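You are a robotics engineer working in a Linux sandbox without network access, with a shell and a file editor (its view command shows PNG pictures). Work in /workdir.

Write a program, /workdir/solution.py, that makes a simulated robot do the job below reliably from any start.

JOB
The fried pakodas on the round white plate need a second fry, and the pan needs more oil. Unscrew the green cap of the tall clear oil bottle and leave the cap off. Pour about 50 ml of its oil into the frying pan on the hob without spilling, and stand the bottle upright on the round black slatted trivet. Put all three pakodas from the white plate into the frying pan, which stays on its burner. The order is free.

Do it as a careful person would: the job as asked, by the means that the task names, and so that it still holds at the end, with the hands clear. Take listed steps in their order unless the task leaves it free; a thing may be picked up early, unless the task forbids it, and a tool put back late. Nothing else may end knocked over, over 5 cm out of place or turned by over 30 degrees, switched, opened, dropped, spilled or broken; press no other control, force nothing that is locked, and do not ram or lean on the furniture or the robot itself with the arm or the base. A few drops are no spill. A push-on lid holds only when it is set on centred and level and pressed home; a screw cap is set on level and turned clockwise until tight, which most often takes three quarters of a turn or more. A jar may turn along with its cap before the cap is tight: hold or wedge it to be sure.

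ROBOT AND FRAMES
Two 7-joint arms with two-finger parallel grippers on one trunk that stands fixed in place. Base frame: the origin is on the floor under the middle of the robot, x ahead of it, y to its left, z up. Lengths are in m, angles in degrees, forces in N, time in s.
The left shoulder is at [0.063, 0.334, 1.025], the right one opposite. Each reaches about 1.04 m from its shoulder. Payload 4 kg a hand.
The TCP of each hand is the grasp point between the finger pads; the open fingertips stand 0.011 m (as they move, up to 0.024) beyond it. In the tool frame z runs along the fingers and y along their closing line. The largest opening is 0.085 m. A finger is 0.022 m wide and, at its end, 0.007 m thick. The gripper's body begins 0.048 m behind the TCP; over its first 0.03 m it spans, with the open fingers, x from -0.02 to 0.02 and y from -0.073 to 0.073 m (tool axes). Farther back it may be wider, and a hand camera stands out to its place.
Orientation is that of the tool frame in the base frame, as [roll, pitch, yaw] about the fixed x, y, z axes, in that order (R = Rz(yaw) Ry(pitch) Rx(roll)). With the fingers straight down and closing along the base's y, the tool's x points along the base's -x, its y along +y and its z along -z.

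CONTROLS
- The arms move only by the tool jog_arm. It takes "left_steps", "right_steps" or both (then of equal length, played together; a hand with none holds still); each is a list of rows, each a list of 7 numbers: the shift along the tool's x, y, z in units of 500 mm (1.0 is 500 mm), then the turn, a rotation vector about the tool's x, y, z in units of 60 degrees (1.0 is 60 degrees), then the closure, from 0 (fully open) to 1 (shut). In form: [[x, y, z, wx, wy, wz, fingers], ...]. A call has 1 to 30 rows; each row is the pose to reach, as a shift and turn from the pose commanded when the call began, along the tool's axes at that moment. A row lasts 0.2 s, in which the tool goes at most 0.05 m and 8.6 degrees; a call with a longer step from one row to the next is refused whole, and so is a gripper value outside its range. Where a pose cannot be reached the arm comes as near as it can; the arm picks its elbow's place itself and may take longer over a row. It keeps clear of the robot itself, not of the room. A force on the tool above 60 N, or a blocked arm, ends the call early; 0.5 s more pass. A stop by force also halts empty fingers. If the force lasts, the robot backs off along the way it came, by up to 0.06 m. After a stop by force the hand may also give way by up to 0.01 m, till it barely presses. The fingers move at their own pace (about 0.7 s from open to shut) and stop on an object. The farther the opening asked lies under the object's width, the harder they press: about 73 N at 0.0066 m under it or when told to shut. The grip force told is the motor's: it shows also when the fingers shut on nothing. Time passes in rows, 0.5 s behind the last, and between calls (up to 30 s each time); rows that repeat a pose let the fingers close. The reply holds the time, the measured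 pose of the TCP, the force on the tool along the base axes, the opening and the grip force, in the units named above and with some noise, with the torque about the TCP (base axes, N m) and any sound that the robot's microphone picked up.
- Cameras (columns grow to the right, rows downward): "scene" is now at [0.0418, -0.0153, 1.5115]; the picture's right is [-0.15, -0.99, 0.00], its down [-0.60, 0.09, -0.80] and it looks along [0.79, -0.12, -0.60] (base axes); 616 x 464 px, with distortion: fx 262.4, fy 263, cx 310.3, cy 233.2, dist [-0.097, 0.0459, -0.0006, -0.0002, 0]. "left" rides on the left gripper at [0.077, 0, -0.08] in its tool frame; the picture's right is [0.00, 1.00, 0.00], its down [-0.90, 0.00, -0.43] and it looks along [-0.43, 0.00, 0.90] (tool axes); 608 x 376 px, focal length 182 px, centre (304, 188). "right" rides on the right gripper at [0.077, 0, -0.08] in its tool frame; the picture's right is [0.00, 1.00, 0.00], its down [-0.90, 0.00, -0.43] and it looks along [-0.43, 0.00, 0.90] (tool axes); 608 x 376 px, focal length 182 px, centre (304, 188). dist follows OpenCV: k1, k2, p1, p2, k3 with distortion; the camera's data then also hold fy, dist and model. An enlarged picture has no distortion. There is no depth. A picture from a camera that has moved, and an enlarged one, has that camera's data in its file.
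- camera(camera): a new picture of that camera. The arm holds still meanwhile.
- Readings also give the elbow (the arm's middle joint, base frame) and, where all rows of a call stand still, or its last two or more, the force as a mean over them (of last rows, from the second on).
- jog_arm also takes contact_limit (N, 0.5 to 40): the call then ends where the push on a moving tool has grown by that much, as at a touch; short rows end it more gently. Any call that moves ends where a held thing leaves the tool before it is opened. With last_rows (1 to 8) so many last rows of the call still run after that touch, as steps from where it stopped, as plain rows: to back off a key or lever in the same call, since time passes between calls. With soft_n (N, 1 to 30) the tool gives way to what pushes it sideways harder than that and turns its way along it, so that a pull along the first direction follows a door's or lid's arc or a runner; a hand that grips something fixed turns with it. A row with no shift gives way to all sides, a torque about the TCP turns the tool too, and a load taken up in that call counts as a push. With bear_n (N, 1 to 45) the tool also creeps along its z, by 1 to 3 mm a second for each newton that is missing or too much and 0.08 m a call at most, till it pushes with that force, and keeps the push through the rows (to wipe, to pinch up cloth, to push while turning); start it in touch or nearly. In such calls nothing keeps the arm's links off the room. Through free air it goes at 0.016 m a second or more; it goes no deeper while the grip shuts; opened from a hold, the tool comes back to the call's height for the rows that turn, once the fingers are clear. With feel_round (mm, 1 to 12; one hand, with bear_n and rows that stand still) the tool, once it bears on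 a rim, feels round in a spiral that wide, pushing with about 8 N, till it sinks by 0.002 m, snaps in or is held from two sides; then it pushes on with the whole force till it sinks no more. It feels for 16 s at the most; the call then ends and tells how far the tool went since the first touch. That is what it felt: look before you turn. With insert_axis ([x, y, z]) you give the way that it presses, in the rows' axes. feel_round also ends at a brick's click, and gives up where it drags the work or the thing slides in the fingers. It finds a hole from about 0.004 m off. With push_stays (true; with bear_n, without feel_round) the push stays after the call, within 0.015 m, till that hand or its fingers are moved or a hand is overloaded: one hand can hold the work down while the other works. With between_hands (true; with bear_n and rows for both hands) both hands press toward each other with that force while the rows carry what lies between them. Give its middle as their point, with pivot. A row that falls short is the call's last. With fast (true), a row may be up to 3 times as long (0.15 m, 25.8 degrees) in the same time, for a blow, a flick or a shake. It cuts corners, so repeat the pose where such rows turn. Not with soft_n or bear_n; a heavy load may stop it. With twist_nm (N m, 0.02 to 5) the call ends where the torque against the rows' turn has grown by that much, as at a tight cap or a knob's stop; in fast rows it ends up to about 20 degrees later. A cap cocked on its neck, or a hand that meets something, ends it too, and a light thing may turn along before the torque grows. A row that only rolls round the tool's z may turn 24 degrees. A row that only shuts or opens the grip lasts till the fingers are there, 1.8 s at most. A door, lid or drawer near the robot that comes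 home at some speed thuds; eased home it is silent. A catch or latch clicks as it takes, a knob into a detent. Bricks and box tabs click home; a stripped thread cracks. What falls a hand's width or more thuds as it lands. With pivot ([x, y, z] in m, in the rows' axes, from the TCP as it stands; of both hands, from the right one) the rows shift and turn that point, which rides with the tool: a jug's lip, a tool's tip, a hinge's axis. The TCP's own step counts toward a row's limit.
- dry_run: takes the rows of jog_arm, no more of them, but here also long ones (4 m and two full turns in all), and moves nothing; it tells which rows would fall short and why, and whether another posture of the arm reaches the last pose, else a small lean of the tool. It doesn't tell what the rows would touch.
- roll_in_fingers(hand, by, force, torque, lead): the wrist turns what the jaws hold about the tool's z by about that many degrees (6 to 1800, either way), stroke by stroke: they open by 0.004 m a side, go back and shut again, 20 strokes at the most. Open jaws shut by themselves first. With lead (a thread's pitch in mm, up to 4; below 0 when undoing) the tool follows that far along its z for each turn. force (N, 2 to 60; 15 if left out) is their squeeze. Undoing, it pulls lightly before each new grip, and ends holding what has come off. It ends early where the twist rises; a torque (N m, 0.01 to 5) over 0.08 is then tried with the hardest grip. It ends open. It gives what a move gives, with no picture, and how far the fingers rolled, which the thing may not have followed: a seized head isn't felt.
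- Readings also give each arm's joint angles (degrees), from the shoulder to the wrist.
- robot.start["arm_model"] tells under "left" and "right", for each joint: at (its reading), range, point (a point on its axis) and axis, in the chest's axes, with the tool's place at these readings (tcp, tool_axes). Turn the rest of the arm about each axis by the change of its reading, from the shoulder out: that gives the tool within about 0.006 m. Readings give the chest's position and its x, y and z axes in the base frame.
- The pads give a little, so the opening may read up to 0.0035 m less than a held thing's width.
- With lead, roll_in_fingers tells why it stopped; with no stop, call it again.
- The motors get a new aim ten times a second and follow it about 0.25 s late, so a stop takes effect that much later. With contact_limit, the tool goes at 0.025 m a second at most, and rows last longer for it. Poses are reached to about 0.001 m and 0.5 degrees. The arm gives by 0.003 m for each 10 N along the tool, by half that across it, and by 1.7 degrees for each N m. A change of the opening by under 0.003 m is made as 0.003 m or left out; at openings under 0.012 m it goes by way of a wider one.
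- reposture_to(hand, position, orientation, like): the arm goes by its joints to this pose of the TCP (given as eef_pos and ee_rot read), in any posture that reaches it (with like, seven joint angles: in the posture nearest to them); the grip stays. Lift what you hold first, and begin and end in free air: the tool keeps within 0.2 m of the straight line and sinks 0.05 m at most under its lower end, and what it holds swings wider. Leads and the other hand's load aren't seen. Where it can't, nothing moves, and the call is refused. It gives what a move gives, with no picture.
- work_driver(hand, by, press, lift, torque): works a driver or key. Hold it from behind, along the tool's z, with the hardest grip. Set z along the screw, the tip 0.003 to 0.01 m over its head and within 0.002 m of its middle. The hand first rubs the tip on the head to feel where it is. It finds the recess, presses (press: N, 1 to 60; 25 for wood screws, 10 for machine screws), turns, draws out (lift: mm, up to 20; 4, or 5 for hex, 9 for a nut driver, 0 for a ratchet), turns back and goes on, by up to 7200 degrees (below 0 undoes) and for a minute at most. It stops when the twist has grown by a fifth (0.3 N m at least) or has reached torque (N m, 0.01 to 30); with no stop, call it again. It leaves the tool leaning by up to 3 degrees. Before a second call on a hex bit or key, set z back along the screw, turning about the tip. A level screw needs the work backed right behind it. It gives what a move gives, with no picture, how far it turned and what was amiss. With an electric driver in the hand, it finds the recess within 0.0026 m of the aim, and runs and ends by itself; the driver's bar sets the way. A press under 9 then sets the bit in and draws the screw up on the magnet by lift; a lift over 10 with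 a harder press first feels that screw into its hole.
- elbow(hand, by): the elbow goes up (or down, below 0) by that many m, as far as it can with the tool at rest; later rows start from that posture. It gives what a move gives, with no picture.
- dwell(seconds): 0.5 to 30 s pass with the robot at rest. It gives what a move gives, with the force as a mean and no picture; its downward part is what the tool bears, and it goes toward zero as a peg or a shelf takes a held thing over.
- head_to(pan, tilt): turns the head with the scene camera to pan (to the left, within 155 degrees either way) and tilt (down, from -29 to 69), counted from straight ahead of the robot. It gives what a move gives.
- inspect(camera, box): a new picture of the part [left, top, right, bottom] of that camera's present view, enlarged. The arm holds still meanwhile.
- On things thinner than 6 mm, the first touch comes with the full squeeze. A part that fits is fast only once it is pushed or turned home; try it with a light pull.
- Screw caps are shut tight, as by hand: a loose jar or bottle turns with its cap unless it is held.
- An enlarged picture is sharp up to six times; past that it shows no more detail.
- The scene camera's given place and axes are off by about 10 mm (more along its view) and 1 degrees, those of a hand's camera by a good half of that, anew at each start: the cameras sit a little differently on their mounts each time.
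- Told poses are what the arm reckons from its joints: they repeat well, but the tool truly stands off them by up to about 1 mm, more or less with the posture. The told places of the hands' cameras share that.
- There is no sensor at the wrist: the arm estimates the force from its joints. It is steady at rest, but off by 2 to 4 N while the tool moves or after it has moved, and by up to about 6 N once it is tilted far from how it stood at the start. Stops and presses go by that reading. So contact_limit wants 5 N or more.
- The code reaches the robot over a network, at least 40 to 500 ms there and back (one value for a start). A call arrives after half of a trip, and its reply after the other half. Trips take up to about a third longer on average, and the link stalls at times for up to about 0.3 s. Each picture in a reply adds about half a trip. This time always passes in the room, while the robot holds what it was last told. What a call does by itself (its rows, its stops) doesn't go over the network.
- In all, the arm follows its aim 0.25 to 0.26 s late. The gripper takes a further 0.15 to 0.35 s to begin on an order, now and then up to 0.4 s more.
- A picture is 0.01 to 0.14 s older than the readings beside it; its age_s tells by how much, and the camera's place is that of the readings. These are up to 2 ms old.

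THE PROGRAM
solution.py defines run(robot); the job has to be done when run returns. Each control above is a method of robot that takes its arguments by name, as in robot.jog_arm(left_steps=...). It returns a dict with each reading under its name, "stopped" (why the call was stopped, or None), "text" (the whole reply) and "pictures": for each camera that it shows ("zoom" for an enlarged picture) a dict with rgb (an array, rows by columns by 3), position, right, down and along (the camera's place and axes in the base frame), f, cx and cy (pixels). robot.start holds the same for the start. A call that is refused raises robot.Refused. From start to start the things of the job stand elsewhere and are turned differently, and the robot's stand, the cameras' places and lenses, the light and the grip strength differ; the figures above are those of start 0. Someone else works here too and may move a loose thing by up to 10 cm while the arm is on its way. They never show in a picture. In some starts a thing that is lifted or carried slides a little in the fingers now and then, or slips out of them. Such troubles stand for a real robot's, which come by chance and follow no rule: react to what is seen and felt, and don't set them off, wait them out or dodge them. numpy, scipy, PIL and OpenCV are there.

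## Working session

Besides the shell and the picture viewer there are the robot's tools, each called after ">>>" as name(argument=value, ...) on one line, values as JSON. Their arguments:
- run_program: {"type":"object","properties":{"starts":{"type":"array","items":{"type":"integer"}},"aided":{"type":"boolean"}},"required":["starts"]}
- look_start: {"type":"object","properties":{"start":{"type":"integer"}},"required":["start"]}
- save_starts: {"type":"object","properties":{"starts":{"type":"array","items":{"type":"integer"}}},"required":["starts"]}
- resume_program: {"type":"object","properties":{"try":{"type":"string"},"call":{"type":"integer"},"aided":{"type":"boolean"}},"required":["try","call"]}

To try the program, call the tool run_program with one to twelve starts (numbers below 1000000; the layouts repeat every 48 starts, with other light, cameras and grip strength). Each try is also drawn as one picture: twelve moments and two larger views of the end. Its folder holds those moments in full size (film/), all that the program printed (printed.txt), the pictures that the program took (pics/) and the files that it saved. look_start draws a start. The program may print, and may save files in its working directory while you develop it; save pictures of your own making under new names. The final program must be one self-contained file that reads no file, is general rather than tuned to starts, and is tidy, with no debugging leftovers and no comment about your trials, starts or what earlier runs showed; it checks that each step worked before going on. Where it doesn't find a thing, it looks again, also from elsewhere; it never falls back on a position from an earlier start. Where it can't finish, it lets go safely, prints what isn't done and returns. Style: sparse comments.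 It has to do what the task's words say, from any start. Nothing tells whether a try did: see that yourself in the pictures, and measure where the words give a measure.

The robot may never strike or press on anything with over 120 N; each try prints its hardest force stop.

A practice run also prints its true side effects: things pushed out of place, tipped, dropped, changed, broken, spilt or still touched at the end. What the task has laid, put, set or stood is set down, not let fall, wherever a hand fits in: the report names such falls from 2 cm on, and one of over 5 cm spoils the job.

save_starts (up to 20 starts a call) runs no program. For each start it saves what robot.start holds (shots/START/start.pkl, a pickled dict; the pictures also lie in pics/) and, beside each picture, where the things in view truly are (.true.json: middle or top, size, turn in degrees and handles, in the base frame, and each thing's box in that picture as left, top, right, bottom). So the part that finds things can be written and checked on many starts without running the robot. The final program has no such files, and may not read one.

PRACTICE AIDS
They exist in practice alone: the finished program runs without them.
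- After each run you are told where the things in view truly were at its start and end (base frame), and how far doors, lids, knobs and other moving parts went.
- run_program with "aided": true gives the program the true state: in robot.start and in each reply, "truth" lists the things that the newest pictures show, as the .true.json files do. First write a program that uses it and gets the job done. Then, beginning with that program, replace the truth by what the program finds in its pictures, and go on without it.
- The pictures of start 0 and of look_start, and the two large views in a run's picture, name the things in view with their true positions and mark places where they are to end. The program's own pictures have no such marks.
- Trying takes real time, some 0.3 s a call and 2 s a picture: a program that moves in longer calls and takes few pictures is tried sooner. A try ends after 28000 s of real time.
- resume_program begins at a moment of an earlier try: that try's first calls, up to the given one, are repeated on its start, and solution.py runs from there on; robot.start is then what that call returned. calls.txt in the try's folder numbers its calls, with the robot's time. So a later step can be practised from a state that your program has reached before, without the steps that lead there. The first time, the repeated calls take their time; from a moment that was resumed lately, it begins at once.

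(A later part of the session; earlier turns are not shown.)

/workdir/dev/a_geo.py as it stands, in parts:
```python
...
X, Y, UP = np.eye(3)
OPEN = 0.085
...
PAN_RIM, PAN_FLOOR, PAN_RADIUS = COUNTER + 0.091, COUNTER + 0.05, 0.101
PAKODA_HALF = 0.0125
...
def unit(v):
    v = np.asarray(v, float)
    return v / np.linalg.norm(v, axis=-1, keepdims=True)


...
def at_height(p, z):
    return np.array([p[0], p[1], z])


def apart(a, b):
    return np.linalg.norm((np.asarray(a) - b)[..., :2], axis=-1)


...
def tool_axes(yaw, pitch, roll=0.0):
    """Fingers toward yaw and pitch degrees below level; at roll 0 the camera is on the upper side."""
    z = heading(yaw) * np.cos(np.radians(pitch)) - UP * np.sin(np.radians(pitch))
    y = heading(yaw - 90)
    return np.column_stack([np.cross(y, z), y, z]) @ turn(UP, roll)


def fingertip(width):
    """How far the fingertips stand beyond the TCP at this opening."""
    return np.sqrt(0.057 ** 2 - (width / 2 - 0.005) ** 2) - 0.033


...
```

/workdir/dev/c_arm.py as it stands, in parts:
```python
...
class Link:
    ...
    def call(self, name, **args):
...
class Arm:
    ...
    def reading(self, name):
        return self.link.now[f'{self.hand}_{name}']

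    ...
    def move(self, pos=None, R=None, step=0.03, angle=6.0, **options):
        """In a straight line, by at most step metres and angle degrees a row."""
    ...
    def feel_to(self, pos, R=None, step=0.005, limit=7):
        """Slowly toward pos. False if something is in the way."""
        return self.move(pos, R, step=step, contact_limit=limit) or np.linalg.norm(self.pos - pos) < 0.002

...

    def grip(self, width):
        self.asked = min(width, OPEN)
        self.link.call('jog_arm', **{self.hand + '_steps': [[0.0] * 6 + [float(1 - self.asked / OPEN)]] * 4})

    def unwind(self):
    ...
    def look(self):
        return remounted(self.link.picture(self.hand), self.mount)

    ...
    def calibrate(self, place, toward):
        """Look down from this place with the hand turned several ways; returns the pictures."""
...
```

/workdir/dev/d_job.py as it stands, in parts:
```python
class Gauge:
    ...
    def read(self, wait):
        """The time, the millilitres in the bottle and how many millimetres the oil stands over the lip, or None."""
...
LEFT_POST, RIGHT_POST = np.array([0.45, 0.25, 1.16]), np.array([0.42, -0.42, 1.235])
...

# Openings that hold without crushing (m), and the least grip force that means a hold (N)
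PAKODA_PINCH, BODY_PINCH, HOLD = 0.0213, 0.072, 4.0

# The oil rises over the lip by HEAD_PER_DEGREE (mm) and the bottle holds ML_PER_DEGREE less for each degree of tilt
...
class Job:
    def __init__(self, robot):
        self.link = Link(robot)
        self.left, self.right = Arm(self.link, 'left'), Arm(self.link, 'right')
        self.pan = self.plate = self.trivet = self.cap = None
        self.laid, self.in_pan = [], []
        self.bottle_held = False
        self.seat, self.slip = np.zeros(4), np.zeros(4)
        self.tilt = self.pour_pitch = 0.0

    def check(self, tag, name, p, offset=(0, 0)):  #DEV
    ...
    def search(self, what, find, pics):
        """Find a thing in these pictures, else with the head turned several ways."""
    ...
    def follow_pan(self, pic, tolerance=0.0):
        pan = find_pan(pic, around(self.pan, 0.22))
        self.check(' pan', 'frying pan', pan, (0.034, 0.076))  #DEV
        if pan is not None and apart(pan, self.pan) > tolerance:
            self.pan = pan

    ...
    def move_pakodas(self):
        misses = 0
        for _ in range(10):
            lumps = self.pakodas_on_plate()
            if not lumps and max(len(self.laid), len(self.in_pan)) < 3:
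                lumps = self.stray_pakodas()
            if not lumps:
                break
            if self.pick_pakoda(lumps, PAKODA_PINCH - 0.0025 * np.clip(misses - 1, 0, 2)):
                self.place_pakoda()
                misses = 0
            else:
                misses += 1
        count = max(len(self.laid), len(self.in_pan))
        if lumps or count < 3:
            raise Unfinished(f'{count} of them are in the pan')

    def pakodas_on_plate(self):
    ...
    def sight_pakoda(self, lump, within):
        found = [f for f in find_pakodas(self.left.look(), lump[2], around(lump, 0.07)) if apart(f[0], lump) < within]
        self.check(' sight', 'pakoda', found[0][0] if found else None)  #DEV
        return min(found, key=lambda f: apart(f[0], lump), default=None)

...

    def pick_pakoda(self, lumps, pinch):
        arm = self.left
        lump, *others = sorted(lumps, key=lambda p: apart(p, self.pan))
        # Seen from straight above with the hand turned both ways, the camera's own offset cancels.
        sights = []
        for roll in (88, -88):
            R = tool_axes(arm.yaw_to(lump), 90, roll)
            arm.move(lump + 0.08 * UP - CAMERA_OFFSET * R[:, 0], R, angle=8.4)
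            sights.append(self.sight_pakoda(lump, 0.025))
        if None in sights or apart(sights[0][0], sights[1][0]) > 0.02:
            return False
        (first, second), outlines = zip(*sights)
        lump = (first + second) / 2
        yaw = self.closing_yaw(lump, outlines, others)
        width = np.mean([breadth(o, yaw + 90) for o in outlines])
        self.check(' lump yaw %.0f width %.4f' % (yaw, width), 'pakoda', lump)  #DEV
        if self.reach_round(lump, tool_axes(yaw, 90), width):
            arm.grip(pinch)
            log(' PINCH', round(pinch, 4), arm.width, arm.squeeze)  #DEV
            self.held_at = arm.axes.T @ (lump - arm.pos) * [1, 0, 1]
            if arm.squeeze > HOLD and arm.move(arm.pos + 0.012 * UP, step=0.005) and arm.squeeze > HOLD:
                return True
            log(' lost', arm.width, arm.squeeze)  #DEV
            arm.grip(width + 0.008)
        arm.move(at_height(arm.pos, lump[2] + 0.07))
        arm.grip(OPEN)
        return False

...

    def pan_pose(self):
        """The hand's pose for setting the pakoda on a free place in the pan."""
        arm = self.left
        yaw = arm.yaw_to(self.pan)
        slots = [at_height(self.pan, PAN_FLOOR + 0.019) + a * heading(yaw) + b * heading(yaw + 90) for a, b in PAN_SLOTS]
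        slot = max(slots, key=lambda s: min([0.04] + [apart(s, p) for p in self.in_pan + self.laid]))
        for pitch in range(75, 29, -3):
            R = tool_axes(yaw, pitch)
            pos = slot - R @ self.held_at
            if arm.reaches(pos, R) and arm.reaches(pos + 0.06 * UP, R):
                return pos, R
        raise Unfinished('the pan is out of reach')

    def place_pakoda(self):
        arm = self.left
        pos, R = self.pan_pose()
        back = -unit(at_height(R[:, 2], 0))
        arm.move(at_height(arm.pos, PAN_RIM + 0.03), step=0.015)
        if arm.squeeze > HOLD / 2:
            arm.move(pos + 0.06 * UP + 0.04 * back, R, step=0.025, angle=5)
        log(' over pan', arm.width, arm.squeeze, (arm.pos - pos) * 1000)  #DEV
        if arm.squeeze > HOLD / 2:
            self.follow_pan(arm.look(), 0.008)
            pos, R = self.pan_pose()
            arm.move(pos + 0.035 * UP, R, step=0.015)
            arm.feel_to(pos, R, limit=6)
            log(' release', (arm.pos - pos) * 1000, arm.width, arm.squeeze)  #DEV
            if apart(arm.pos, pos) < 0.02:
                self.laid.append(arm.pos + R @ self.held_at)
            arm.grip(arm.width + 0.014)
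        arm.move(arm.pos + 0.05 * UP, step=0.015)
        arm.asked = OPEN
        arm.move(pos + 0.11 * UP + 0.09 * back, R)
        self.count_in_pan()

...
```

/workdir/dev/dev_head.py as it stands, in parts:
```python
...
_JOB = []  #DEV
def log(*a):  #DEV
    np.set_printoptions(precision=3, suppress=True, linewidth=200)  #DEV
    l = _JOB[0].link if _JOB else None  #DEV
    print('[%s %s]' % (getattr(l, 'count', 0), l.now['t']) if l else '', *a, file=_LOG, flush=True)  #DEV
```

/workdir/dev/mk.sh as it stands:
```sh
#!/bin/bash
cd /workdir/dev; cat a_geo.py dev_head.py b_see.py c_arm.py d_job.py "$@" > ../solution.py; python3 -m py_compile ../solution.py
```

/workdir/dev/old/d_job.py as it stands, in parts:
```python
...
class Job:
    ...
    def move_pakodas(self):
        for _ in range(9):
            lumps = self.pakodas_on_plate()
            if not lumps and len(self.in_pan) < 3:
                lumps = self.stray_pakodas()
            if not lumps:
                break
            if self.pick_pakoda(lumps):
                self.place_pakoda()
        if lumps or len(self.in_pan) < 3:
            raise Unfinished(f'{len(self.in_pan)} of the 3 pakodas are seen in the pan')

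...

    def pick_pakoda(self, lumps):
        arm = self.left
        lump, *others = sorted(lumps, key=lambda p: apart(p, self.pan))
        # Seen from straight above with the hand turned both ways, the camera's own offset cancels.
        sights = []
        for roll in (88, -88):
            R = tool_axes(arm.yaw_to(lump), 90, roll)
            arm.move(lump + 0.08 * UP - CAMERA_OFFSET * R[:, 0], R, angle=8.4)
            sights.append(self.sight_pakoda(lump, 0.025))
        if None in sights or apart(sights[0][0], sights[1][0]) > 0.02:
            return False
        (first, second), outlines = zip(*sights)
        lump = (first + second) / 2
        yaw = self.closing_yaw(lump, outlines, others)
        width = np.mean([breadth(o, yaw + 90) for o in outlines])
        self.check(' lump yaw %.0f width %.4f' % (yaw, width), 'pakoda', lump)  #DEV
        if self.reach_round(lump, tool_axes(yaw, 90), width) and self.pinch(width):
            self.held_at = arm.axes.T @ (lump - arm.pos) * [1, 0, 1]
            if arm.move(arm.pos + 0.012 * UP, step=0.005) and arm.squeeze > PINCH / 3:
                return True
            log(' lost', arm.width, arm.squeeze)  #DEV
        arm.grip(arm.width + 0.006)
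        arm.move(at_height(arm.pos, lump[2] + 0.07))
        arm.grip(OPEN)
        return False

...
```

```bash
cd /workdir/dev; cp d_job.py old/d_job_030.py; cp c_arm.py old/c_arm_030.py; python3 - <<'E'
import re
s=open('c_arm.py').read()
s=s.replace('''    def grip(self, width):
        self.asked = min(width, OPEN)
        self.link.call('jog_arm', **{self.hand + '_steps': [[0.0] * 6 + [float(1 - self.asked / OPEN)]] * 4})
''','''    def grip(self, *widths, rows=4):
        self.asked = min(widths[-1], OPEN)
        steps = [[0.0] * 6 + [float(1 - min(w, OPEN) / OPEN)] for w in widths for _ in range(rows)]
        self.link.call('jog_arm', **{self.hand + '_steps': steps})

    def set_gap(self, gap):
        """Stand the empty fingers this far apart, so that they stay there when something spreads them a little."""
        for _ in range(6):
            self.grip(gap + 0.006, gap, rows=1)
            free = self.width
            log('    gap %.1f free %.1f' % (gap * 1000, free * 1000))  #DEV
            if abs(free - gap) < 0.00055:
                # Too small a change to be carried out; it keeps the gripper from shutting anew on what spreads it.
                self.grip(min(free + 0.0012, gap + 0.0014), rows=2)
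                if abs(self.width - free) < 0.00025:
                    return True
                log('    MOVED', self.width)  #DEV
        return False
''')
open('c_arm.py','w').write(s)

s=open('d_job.py').read()
s=s.replace('''# Openings that hold without crushing (m), and the least grip force that means a hold (N)
PAKODA_PINCH, BODY_PINCH, HOLD = 0.0213, 0.072, 4.0
''','''# The opening that holds the bottle without crushing it (m), and the least grip force that means a hold of it (N)
BODY_PINCH, HOLD = 0.072, 4.0

# The grip force wanted on a pakoda (N), and how it grows as the fingers are set closer (N/m)
PAKODA_SQUEEZE, PAKODA_SPRING = 3.8, 2300.0
''')
s=s.replace('''        misses = 0
        for _ in range(10):''','''        for _ in range(10):''')
s=s.replace('''            if self.pick_pakoda(lumps, PAKODA_PINCH - 0.0025 * np.clip(misses - 1, 0, 2)):
                self.place_pakoda()
                misses = 0
            else:
                misses += 1
''','''            if self.pick_pakoda(lumps):
                self.place_pakoda()
''')
s=s.replace("def pick_pakoda(self, lumps, pinch):","def pick_pakoda(self, lumps):")
a=s.index("        if self.reach_round(lump, tool_axes(yaw, 90), width):")
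b=s.index("    def pan_pose(self):")
s=s[:a]+'''        R = tool_axes(yaw, 90)
        if self.reach_round(lump, R, width) and self.slide_onto(lump, R, width):
            down = arm.pos
            self.held_at = R.T @ (lump - down) * [1, 0, 1]
            arm.move(down + 0.012 * UP, step=0.005)
            log(' lifted', arm.width, arm.squeeze)  #DEV
            if self.pakoda_in_fingers():
                return True
            arm.feel_to(down + 0.001 * UP, step=0.003, limit=6)
            arm.grip(width + 0.008)
        arm.move(at_height(arm.pos, lump[2] + 0.07))
        arm.grip(OPEN)
        return False

    def reach_round(self, lump, R, width):
        """Lower the open fingers on both sides of the pakoda. False if it is no longer there."""
        arm = self.left
        arm.asked = width + 0.02
        arm.move(lump + 0.042 * UP, R, angle=8.4)
        sight = self.sight_pakoda(lump, 0.012)
        if sight is None:
            return False
        arm.feel_to(lump + (0.008 - PAKODA_HALF + fingertip(arm.asked)) * UP, R, step=0.003, limit=6)
        return self.sight_pakoda(sight[0], 0.007) is not None

    def slide_onto(self, lump, R, gap):
        """Shutting on a pakoda may crush it: the fingers are slid down over it, set closer each time, till they hold."""
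        arm = self.left
        for _ in range(9):
            down = lump + (0.003 - PAKODA_HALF + fingertip(gap)) * UP
            arm.move(down + 0.027 * UP, R, step=0.012)
            if not arm.set_gap(gap):
                gap += 0.0002
                continue
            self.gap = arm.width
            passed = arm.feel_to(down, R, step=0.003, limit=14)
            log('  PASS', [round(self.gap * 1000, 1), round(arm.width * 1000, 1), arm.squeeze, bool(passed), round((arm.pos - down)[2] * 1000, 1), arm.reading('wrist_force')[2]])  #DEV
            if passed and arm.squeeze > 0.7 * PAKODA_SQUEEZE:
                return True
            gap = self.gap + ((arm.squeeze - PAKODA_SQUEEZE) / PAKODA_SPRING if passed else 0.0007)
            arm.grip(self.gap + 0.008, rows=1)
        return False

    def pakoda_in_fingers(self):
        return self.left.squeeze > 1.6 or self.left.width > self.gap + 0.0006

'''+s[b:]
a=s.index("        if arm.squeeze > HOLD / 2:\n            arm.move(pos + 0.06 * UP + 0.04 * back")
b=s.index("        arm.move(arm.pos + 0.05 * UP, step=0.015)\n        arm.asked = OPEN\n        arm.move(pos + 0.11")
s=s[:a]+'''        arm.move(pos + 0.06 * UP + 0.04 * back, R, step=0.025, angle=5)
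        log(' over pan', arm.width, arm.squeeze, (arm.pos - pos) * 1000)  #DEV
        self.follow_pan(arm.look(), 0.008)
        pos, R = self.pan_pose()
        arm.move(pos + 0.035 * UP, R, step=0.015)
        held = self.pakoda_in_fingers()
        arm.feel_to(pos, R, limit=6)
        log(' release', (arm.pos - pos) * 1000, arm.width, arm.squeeze)  #DEV
        if held and apart(arm.pos, pos) < 0.02:
            self.laid.append(arm.pos + R @ self.held_at)
        arm.grip(arm.width + 0.014)
'''+s[b:]
s=s.replace("        self.tilt = self.pour_pitch = 0.0\n","        self.tilt = self.pour_pitch = self.gap = 0.0\n")
open('d_job.py','w').write(s)
E
cat > e23.py <<'E'


def run(robot):
    import traceback
    job = Job(robot); _JOB.append(job)
    arm = job.left
    try:
        job.link.call('head_to', pan=-5, tilt=42)
        views = arm.calibrate(LEFT_POST, -35)
        job.right_views = []
        job.pan = job.search('pan', find_pan, views[::-1])
        job.plate = job.search('white plate', find_plate, views)
        for k in range(11):
            lumps = job.pakodas_on_plate()
            if not lumps or job.link.now['t'] > 640: break
            if not job.pick_pakoda(lumps):
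                log('PICK FAILED'); continue
            if k % 3 == 2 or job.link.now['t'] > 560:
                job.place_pakoda(); continue
            home, R0 = arm.pos - 0.011 * UP, arm.axes
            pos, R = job.pan_pose()
            arm.move(at_height(arm.pos, PAN_RIM + 0.03), step=0.015)
            arm.move(pos + 0.06 * UP - 0.04 * unit(at_height(R[:, 2], 0)), R, step=0.025, angle=5)
            log(' carried', arm.width, arm.squeeze)
            arm.move(at_height(home, PAN_RIM + 0.03), R0, step=0.025, angle=5)
            arm.move(home + 0.01 * UP, R0, step=0.02)
            log(' back', arm.width, arm.squeeze)
            arm.feel_to(home, R0, limit=6)
            arm.grip(0.042)
            arm.move(home + 0.06 * UP)
            arm.asked = OPEN
    except Exception:
        log(traceback.format_exc())
E
./mk.sh e23.py; sed -n '/def move_pakodas/,/def count_in_pan/p' d_job.py; sed -n 1,145p mock.py | head -150
```

```text
    def move_pakodas(self):
        for _ in range(10):
            lumps = self.pakodas_on_plate()
            if not lumps and max(len(self.laid), len(self.in_pan)) < 3:
                lumps = self.stray_pakodas()
            if not lumps:
                break
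            if self.pick_pakoda(lumps):
                self.place_pakoda()
        count = max(len(self.laid), len(self.in_pan))
        if lumps or count < 3:
            raise Unfinished(f'{count} of them are in the pan')

    def pakodas_on_plate(self):
        arm = self.left
        arm.move(at_height(self.plate, 1.05), tool_axes(arm.yaw_to(self.plate), 90), step=0.045, angle=8)
        pic = arm.look()
        self.plate = self.search('white plate', find_plate, [pic])
        lumps = [p for p, _ in find_pakodas(pic, PLATE_FLOOR + PAKODA_HALF, around(self.plate, 0.13))]
        log('lumps', len(lumps))  #DEV
        return [p for p in lumps if apart(p, self.plate) < PLATE_RADIUS]

    def stray_pakodas(self):
        """Pakodas that lie beside the way from the plate to the pan."""
        arm = self.left
        way = self.plate + np.linspace(0, 1, 20)[:, None] * (self.pan - self.plate)
        for p, pitch in ((way[0], 90), (way[8], 70)):
            arm.move(at_height(p, 1.1), tool_axes(bearing(self.pan - self.plate), pitch))
            found = [p for p, _ in find_pakodas(arm.look(), COUNTER + PAKODA_HALF, around(way[8], 0.4))
                     if apart(way, p).min() < 0.22 and apart(p, self.pan) > PAN_RADIUS + 0.02]
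            log('strays', found)  #DEV
            if found:
                return found
        self.count_in_pan()
        return []

    def sight_pakoda(self, lump, within):
        found = [f for f in find_pakodas(self.left.look(), lump[2], around(lump, 0.07)) if apart(f[0], lump) < within]
        self.check(' sight', 'pakoda', found[0][0] if found else None)  #DEV
        return min(found, key=lambda f: apart(f[0], lump), default=None)

    def closing_yaw(self, lump, outlines, others):
        """The turn of the hand that shuts across the narrow side with the fingers clear of the other pakodas."""
        def cost(yaw):
            fingers = [lump + s * 0.028 * heading(yaw + 90) for s in (-1, 1)]
            crowding = sum(max(0, 0.033 - apart(f, o)) for f in fingers for o in others)
            return np.mean([breadth(o, yaw + a) for o in outlines for a in (80, 90, 100)]) + crowding

        return min(self.left.yaw_to(lump) + np.arange(-88, 89, 4), key=cost)

    def pick_pakoda(self, lumps):
        arm = self.left
        lump, *others = sorted(lumps, key=lambda p: apart(p, self.pan))
        # Seen from straight above with the hand turned both ways, the camera's own offset cancels.
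        sights = []
        for roll in (88, -88):
            R = tool_axes(arm.yaw_to(lump), 90, roll)
            arm.move(lump + 0.08 * UP - CAMERA_OFFSET * R[:, 0], R, angle=8.4)
            sights.append(self.sight_pakoda(lump, 0.025))
        if None in sights or apart(sights[0][0], sights[1][0]) > 0.02:
            return False
        (first, second), outlines = zip(*sights)
        lump = (first + second) / 2
        yaw = self.closing_yaw(lump, outlines, others)
        width = np.mean([breadth(o, yaw + 90) for o in outlines])
        self.check(' lump yaw %.0f width %.4f' % (yaw, width), 'pakoda', lump)  #DEV
        R = tool_axes(yaw, 90)
        if self.reach_round(lump, R, width) and self.slide_onto(lump, R, width):
            down = arm.pos
            self.held_at = R.T @ (lump - down) * [1, 0, 1]
            arm.move(down + 0.012 * UP, step=0.005)
            log(' lifted', arm.width, arm.squeeze)  #DEV
            if self.pakoda_in_fingers():
                return True
            arm.feel_to(down + 0.001 * UP, step=0.003, limit=6)
            arm.grip(width + 0.008)
        arm.move(at_height(arm.pos, lump[2] + 0.07))
        arm.grip(OPEN)
        return False

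    def reach_round(self, lump, R, width):
        """Lower the open fingers on both sides of the pakoda. False if it is no longer there."""
        arm = self.left
        arm.asked = width + 0.02
        arm.move(lump + 0.042 * UP, R, angle=8.4)
        sight = self.sight_pakoda(lump, 0.012)
        if sight is None:
            return False
        arm.feel_to(lump + (0.008 - PAKODA_HALF + fingertip(arm.asked)) * UP, R, step=0.003, limit=6)
        return self.sight_pakoda(sight[0], 0.007) is not None

    def slide_onto(self, lump, R, gap):
        """Shutting on a pakoda may crush it: the fingers are slid down over it, set closer each time, till they hold."""
        arm = self.left
        for _ in range(9):
            down = lump + (0.003 - PAKODA_HALF + fingertip(gap)) * UP
            arm.move(down + 0.027 * UP, R, step=0.012)
            if not arm.set_gap(gap):
                gap += 0.0002
                continue
            self.gap = arm.width
            passed = arm.feel_to(down, R, step=0.003, limit=14)
            log('  PASS', [round(self.gap * 1000, 1), round(arm.width * 1000, 1), arm.squeeze, bool(passed), round((arm.pos - down)[2] * 1000, 1), arm.reading('wrist_force')[2]])  #DEV
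            if passed and arm.squeeze > 0.7 * PAKODA_SQUEEZE:
                return True
            gap = self.gap + ((arm.squeeze - PAKODA_SQUEEZE) / PAKODA_SPRING if passed else 0.0007)
            arm.grip(self.gap + 0.008, rows=1)
        return False

    def pakoda_in_fingers(self):
        return self.left.squeeze > 1.6 or self.left.width > self.gap + 0.0006

    def pan_pose(self):
        """The hand's pose for setting the pakoda on a free place in the pan."""
        arm = self.left
        yaw = arm.yaw_to(self.pan)
        slots = [at_height(self.pan, PAN_FLOOR + 0.019) + a * heading(yaw) + b * heading(yaw + 90) for a, b in PAN_SLOTS]
        slot = max(slots, key=lambda s: min([0.04] + [apart(s, p) for p in self.in_pan + self.laid]))
        for pitch in range(75, 29, -3):
            R = tool_axes(yaw, pitch)
            pos = slot - R @ self.held_at
            if arm.reaches(pos, R) and arm.reaches(pos + 0.06 * UP, R):
                return pos, R
        raise Unfinished('the pan is out of reach')

    def place_pakoda(self):
        arm = self.left
        pos, R = self.pan_pose()
        back = -unit(at_height(R[:, 2], 0))
        arm.move(at_height(arm.pos, PAN_RIM + 0.03), step=0.015)
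        arm.move(pos + 0.06 * UP + 0.04 * back, R, step=0.025, angle=5)
        log(' over pan', arm.width, arm.squeeze, (arm.pos - pos) * 1000)  #DEV
        self.follow_pan(arm.look(), 0.008)
        pos, R = self.pan_pose()
        arm.move(pos + 0.035 * UP, R, step=0.015)
        held = self.pakoda_in_fingers()
        arm.feel_to(pos, R, limit=6)
        log(' release', (arm.pos - pos) * 1000, arm.width, arm.squeeze)  #DEV
        if held and apart(arm.pos, pos) < 0.02:
            self.laid.append(arm.pos + R @ self.held_at)
        arm.grip(arm.width + 0.014)
        arm.move(arm.pos + 0.05 * UP, step=0.015)
        arm.asked = OPEN
        arm.move(pos + 0.11 * UP + 0.09 * back, R)
        self.count_in_pan()

    def count_in_pan(self):
import os,sys,traceback,numpy as np
os.environ['OMP_NUM_THREADS']='1'
os.chdir('/tmp'); sys.path.insert(0,'/workdir/dev')
from data import start
from scipy.spatial.transform import Rotation as Rot
class Refused(Exception): pass
# bottle model
g=np.arange(-0.039,0.0391,0.001); zz=np.arange(0.004,0.273,0.002)
X,Y,Z=np.meshgrid(g,g,zz,indexing='ij')
half=np.interp(Z,[0.185,0.245],[0.0385,0.0125]); rad=np.interp(Z,[0.185,0.21,0.245],[0.02,0.0277,0.0125])
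ins=np.hypot(np.maximum(abs(X)-half+rad,0),np.maximum(abs(Y)-half+rad,0))<rad
Yi,Zi=Y[ins],Z[ins]
TS=np.arange(50,130,1.0)
VRET=np.array([(((Zi-0.273)*np.cos(np.radians(t))-(Yi-0.0125)*np.sin(np.radians(t)))<0).sum()*0.002 for t in TS])
VRET=np.convolve(np.pad(VRET,1,'reflect',reflect_type='odd'),[.25,.5,.25],'valid')
class Mock:
    Refused=Refused
    def __init__(s,n,S,seed=0,V=None):
        s.rng=np.random.default_rng(n+1000*seed); s.S=S
        d,T=start(n); s.start=d; s.t=0; s.lat=s.rng.uniform(0.04,0.5); s.warn=[]
        c=lambda k:np.array(T[k][0]['centre'],float)
        s.pan=S['at_height'](c('frying pan')+[0.034,0.076,0],S['PAN_RIM']); s.plate=S['at_height'](s.pan+[-0.328,0.28,0],0.89)
        s.bottle=S['at_height'](c('sunflower oil bottle'),0.87); s.byaw=T['sunflower oil bottle'][0]['yaw']
        s.trivet=S['at_height'](c('trivet'),0.888) if 'trivet' in T else next(t for t in (S['find_trivet0'](d['pictures'][k]) for k in ('left','right','scene')) if t is not None)
        s.pak=[S['at_height'](s.plate+o,0.8885) for o in ([-.025,.04,0],[-.025,-.04,0],[.04,0,0])]
        s.ch={h:S['Chain'](d['arm_model'][h],np.array(d['chest position']),d['chest axes']) for h in ('left','right')}
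        s.p={h:np.array(d[h+'_eef_pos']) for h in s.ch}; s.R={h:Rot.from_euler('xyz',d[h+'_ee_rot'],degrees=True).as_matrix() for h in s.ch}
        s.q={h:np.array(d[h+'_joint angles'],float) for h in s.ch}
        s.w={h:0.085 for h in s.ch}; s.f={h:0 for h in s.ch}; s.held={h:None for h in s.ch}
        s.capoff=False; s.cap=None; s.V=s.V0=V or s.rng.uniform(250,600); s.bias=0; s.drift=0; s.terr=0; s.calls=0; s.pics=0; s.tpour=None
        s.k=s.rng.uniform(0.7,1.4); s.tiltlag=0
    def tick(s,dt):
        n=max(1,int(dt/0.05)); acc=[]
        for _ in range(n):
            if s.held['left'] and s.held['left'][0]=='bottle':
                tilt=np.degrees(np.arccos(min(1,s.R['left'][2,0])))+s.terr
                s.tiltlag+=(tilt-s.tiltlag)*min(1,dt/n/0.25)
                ex=s.V-np.interp(s.tiltlag,TS,VRET,left=1e4)
                if ex>0:
                    s.V-=s.k*6.6*(ex/55)**1.5*dt/n
                    s.tpour=s.tpour or s.t
            s.drift+=-s.drift*dt/n/60+s.rng.normal()*0.008*np.sqrt(dt/n); s.t+=dt/n
            acc.append((s.V0-s.V)*0.92*9.81e-3+s.bias+s.drift)
        return np.mean(acc)
    def reply(s,stopped=None,**k):
        s.calls+=1
        r=dict(t=round(s.t,1),stopped=stopped,text='',pictures={}); r.update(k)
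        for h in s.ch:
            r.update({h+'_eef_pos':s.p[h].round(4).tolist(),h+'_ee_rot':Rot.from_matrix(s.R[h]).as_euler('xyz',degrees=True).round(2).tolist(),h+'_grip_width':s.w[h],h+'_gripper_force':s.f[h],h+'_joint angles':s.q[h].round(1).tolist(),h+'_wrist_force':[0,0,0],h+'_moment':[0,0,0]})
        r['truth']=[dict(name='sunflower oil bottle',centre=(s.bottle+[0,0,0.136]).tolist(),yaw=s.byaw,tilt=0)]
        s.tick(s.lat*s.rng.uniform(1,1.5))
        return r
    def follow(s,h,p,R):
        ch=s.ch[h]; q=s.q[h].copy(); lo,hi=np.array(s.start['arm_model'][h]['range'],float).T
        for i in range(12):
            P,Q,pts,ax=ch.forward(q); miss=np.r_[p-P,0.3*Rot.from_matrix(R@Q.T).as_rotvec()]
            if np.linalg.norm(miss)<3e-4: break
            J=np.vstack([np.cross(ax,P-pts).T,0.3*ax.T]); q=np.clip(q+np.degrees(J.T@np.linalg.solve(J@J.T+1e-4*np.eye(6),miss)),lo,hi)
        if np.linalg.norm(miss)>2e-3 or np.abs(q-s.q[h]).max()>25 or (np.minimum(q-lo,hi-q)<1).any():
            f=[x.name for x in traceback.extract_stack() if 'solution' in x.filename]
            s.warn.append(('/'.join(f[1:-2]),h,p.round(2).tolist(),q.round().astype(int).tolist(),round(np.linalg.norm(miss),3)))
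        s.q[h]=q; s.set(h,p,R)
    def set(s,h,p,R):
        k=s.held[h]
        if k:
            if k[0]=='pak': s.pak[k[1]]=p+R@k[2]
            elif k[0]=='cap' and s.capoff: s.cap=p+R@k[2]
            else:
                s.bottle=p+R@k[2]; s.byaw+=np.degrees(Rot.from_matrix(R@s.R[h].T).as_rotvec()[2])
        s.p[h],s.R[h]=p,R
    def grip(s,h,w):
        p,R=s.p[h],s.R[h]; obj=None
        for i,k in enumerate(s.pak):
            if np.linalg.norm(k-p)<0.025: obj=('pak',i,R.T@(k-p)); size=0.029
        if np.linalg.norm(s.bottle+[0,0,0.28]-p)<0.02 and not s.capoff: obj=('cap',0,R.T@(s.bottle-p)); size=0.036
        if s.capoff and np.linalg.norm(s.cap-p)<0.03: obj=('cap',0,R.T@(s.cap-p)); size=0.036
        if s.held[h] and s.held[h][0]=='bottle' or np.linalg.norm(s.bottle+[0,0,0.1]-p)<0.02: obj=('bottle',0,R.T@(s.bottle-p)); size=0.0785
        if obj and w<size: s.held[h]=obj; s.w[h]=size; s.f[h]=min(73,(size-w)*(4000 if obj[0]=='pak' else 11000))
        else: s.held[h]=None; s.w[h]=w; s.f[h]=0
    def floor(s,h,p):
        k=s.held[h]
        if k and (k[0]=='bottle' or k[0]=='cap' and not s.capoff):
            b=p+s.R[h]@k[2]; return b[2]<(0.888 if np.linalg.norm((b-s.trivet)[:2])<0.09 else 0.87)-0.0005
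        return p[2]-0.0225<(0.878 if np.linalg.norm((p-s.plate)[:2])<0.1 else 0.87)
    def jog_arm(s,left_steps=None,right_steps=None,contact_limit=None,**k):
        h='left' if left_steps else 'right'; rows=np.array(left_steps or right_steps)
        assert 1<=len(rows)<=30 and np.isfinite(rows).all() and (0<=rows[:,6]).all() and (rows[:,6]<=1).all()
        p0,R0=s.p[h].copy(),s.R[h].copy(); a,A=p0,R0; poses=[]
        for r in rows:
            p,R=p0+R0@r[:3]*0.5,R0@Rot.from_rotvec(r[3:6]*60,degrees=True).as_matrix()
            if np.linalg.norm(p-a)>0.05 or np.degrees(Rot.from_matrix(A.T@R).magnitude())>8.6: raise Refused('row too long %.3f %.1f'%(np.linalg.norm(p-a),np.degrees(Rot.from_matrix(A.T@R).magnitude())))
            a,A=p,R; poses.append((p,R,r[6]))
        stopped=None
        for p,R,c in poses:
            if s.floor(h,p):
                if not contact_limit: s.warn.append(('rammed',h,p))
                stopped='contact'; break
            dt=max(0.2,np.linalg.norm(p-s.p[h])/0.025 if contact_limit else 0)
            if np.linalg.norm(p-s.p[h])>1e-4: s.bias=s.rng.normal()*0.5; s.terr=s.rng.normal()*0.25
            s.follow(h,p,R); s.grip(h,0.085*(1-c)); s.tick(dt)
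        s.tick(0.5)
        return s.reply(stopped)
    def reposture_to(s,hand,position,orientation,like):
        s.q[hand]=np.array(like); s.set(hand,np.array(position),Rot.from_euler('xyz',orientation,degrees=True).as_matrix()); s.tick(3.5); return s.reply()
    def pic(s,camera):
        s.pics+=1; p=dict(s.start['pictures'][camera]); p['hand']=camera
        if camera!='scene':
            R=s.R[camera]; p.update(position=s.p[camera]+R@[0.077,0,-0.08],right=R[:,1],down=R@[-.9,0,-.43],along=R@[-.43,0,.9])
        return p
    def camera(s,camera): return {k:v for k,v in s.reply(pictures={camera:s.pic(camera)}).items() if k in ('pictures','truth')}
    def inspect(s,camera,box):
        assert 0<=box[0]<box[2]<=616 and 0<=box[1]<box[3]<=464,box
        return {k:v for k,v in s.reply(pictures={'zoom':s.pic(camera)}).items() if k in ('pictures','truth')}
    def head_to(s,pan,tilt): return s.reply()
    def dwell(s,seconds):
        m=s.tick(seconds); s.tick(0.5); return s.reply(**{'left_mean force':[0,0,round(m+s.rng.normal()*0.008,2)]})
    def follow2(s,h):
        q=s.q[h].copy(); q[6]=s.rng.uniform(150,175); s.R[h]=s.ch[h].forward(q)[1]; s.q[h]=q
    def roll_in_fingers(s,hand,**k):
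        s.capoff=True; s.follow2(hand); s.cap=s.bottle+[0,0,0.267]; s.held[hand]=('cap',0,s.R[hand].T@(s.cap-s.p[hand])); s.tick(40); return s.reply(text='it has come off its thread and is still held')
def one(n,seed=0,V=None):
    S={}; exec(compile(open('/workdir/solution.py').read(),'solution.py','exec'),S)
    S['find_trivet0']=S['find_trivet']; m=Mock(n,S,seed,V)
    ins=lambda p,a:a is None or a[0]<p[0]<a[1] and a[2]<p[1]<a[3]
    ell=np.c_[0.0155*np.cos(np.arange(0,6.3,.3)),0.018*np.sin(np.arange(0,6.3,.3))]
    def bare(pics,bottle,trivet):
        x,y=np.meshgrid(np.arange(0.2,0.8,0.01),np.arange(-0.8,0.55,0.01),indexing='ij'); P=np.c_[x.ravel(),y.ravel(),np.full(x.size,0.87)]
        return P,np.min([P[:,0]-(m.pan[0]-0.478),m.pan[0]-0.21-P[:,0],S['apart'](P,trivet)-0.09,S['apart'](P,m.plate)-0.1,P[:,1]+0.8],0)
    S.update(find_pan=lambda *a,**k:m.pan.copy(),find_plate=lambda *a,**k:m.plate.copy(),find_trivet=lambda *a,**k:m.trivet.copy(),mount_error=lambda p:np.zeros(6),bare_worktop=bare,find_facing=lambda *a:m.byaw,
      find_cap=lambda p,a=None:m.bottle+[0,0,0.276],find_pakodas=lambda p,z,a:[(S['at_height'](k,z),k[:2]+ell) for k in m.pak if ins(k,a)])
    if os.path.exists('/workdir/dev/mock_extra.py'): exec(open('/workdir/dev/mock_extra.py').read())
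    err=''
    try: S['run'](m)
    except Exception: err=traceback.format_exc()[-420:]
    return n,m,err
def line(n):
    n,m,err=one(n)
    w={}
    for x in m.warn: w.setdefault(x[0],x)
    return '%d t %.0f after pour %.0f calls %d pics %d V0 %.0f poured %.1f inpan %d off %.3f %s %s'%(n,m.t,m.t-(m.tpour or m.t),m.calls,m.pics,m.V0,m.V0-m.V,sum(np.linalg.norm((k-m.pan)[:2])<0.07 for k in m.pak),np.linalg.norm(m.bottle-m.trivet),list(w.values()) or '',err)
if __name__=='__main__':
    import multiprocessing,warnings; warnings.simplefilter('ignore')
    if len(sys.argv)==1: print(dict(zip(TS[10:50:3].astype(int).tolist(),VRET[10:50:3].round().tolist())))
    with multiprocessing.Pool(2) as P:
        for l in P.imap(line,list(map(int,sys.argv[1:])) or range(48)): print(l,flush=True)
```

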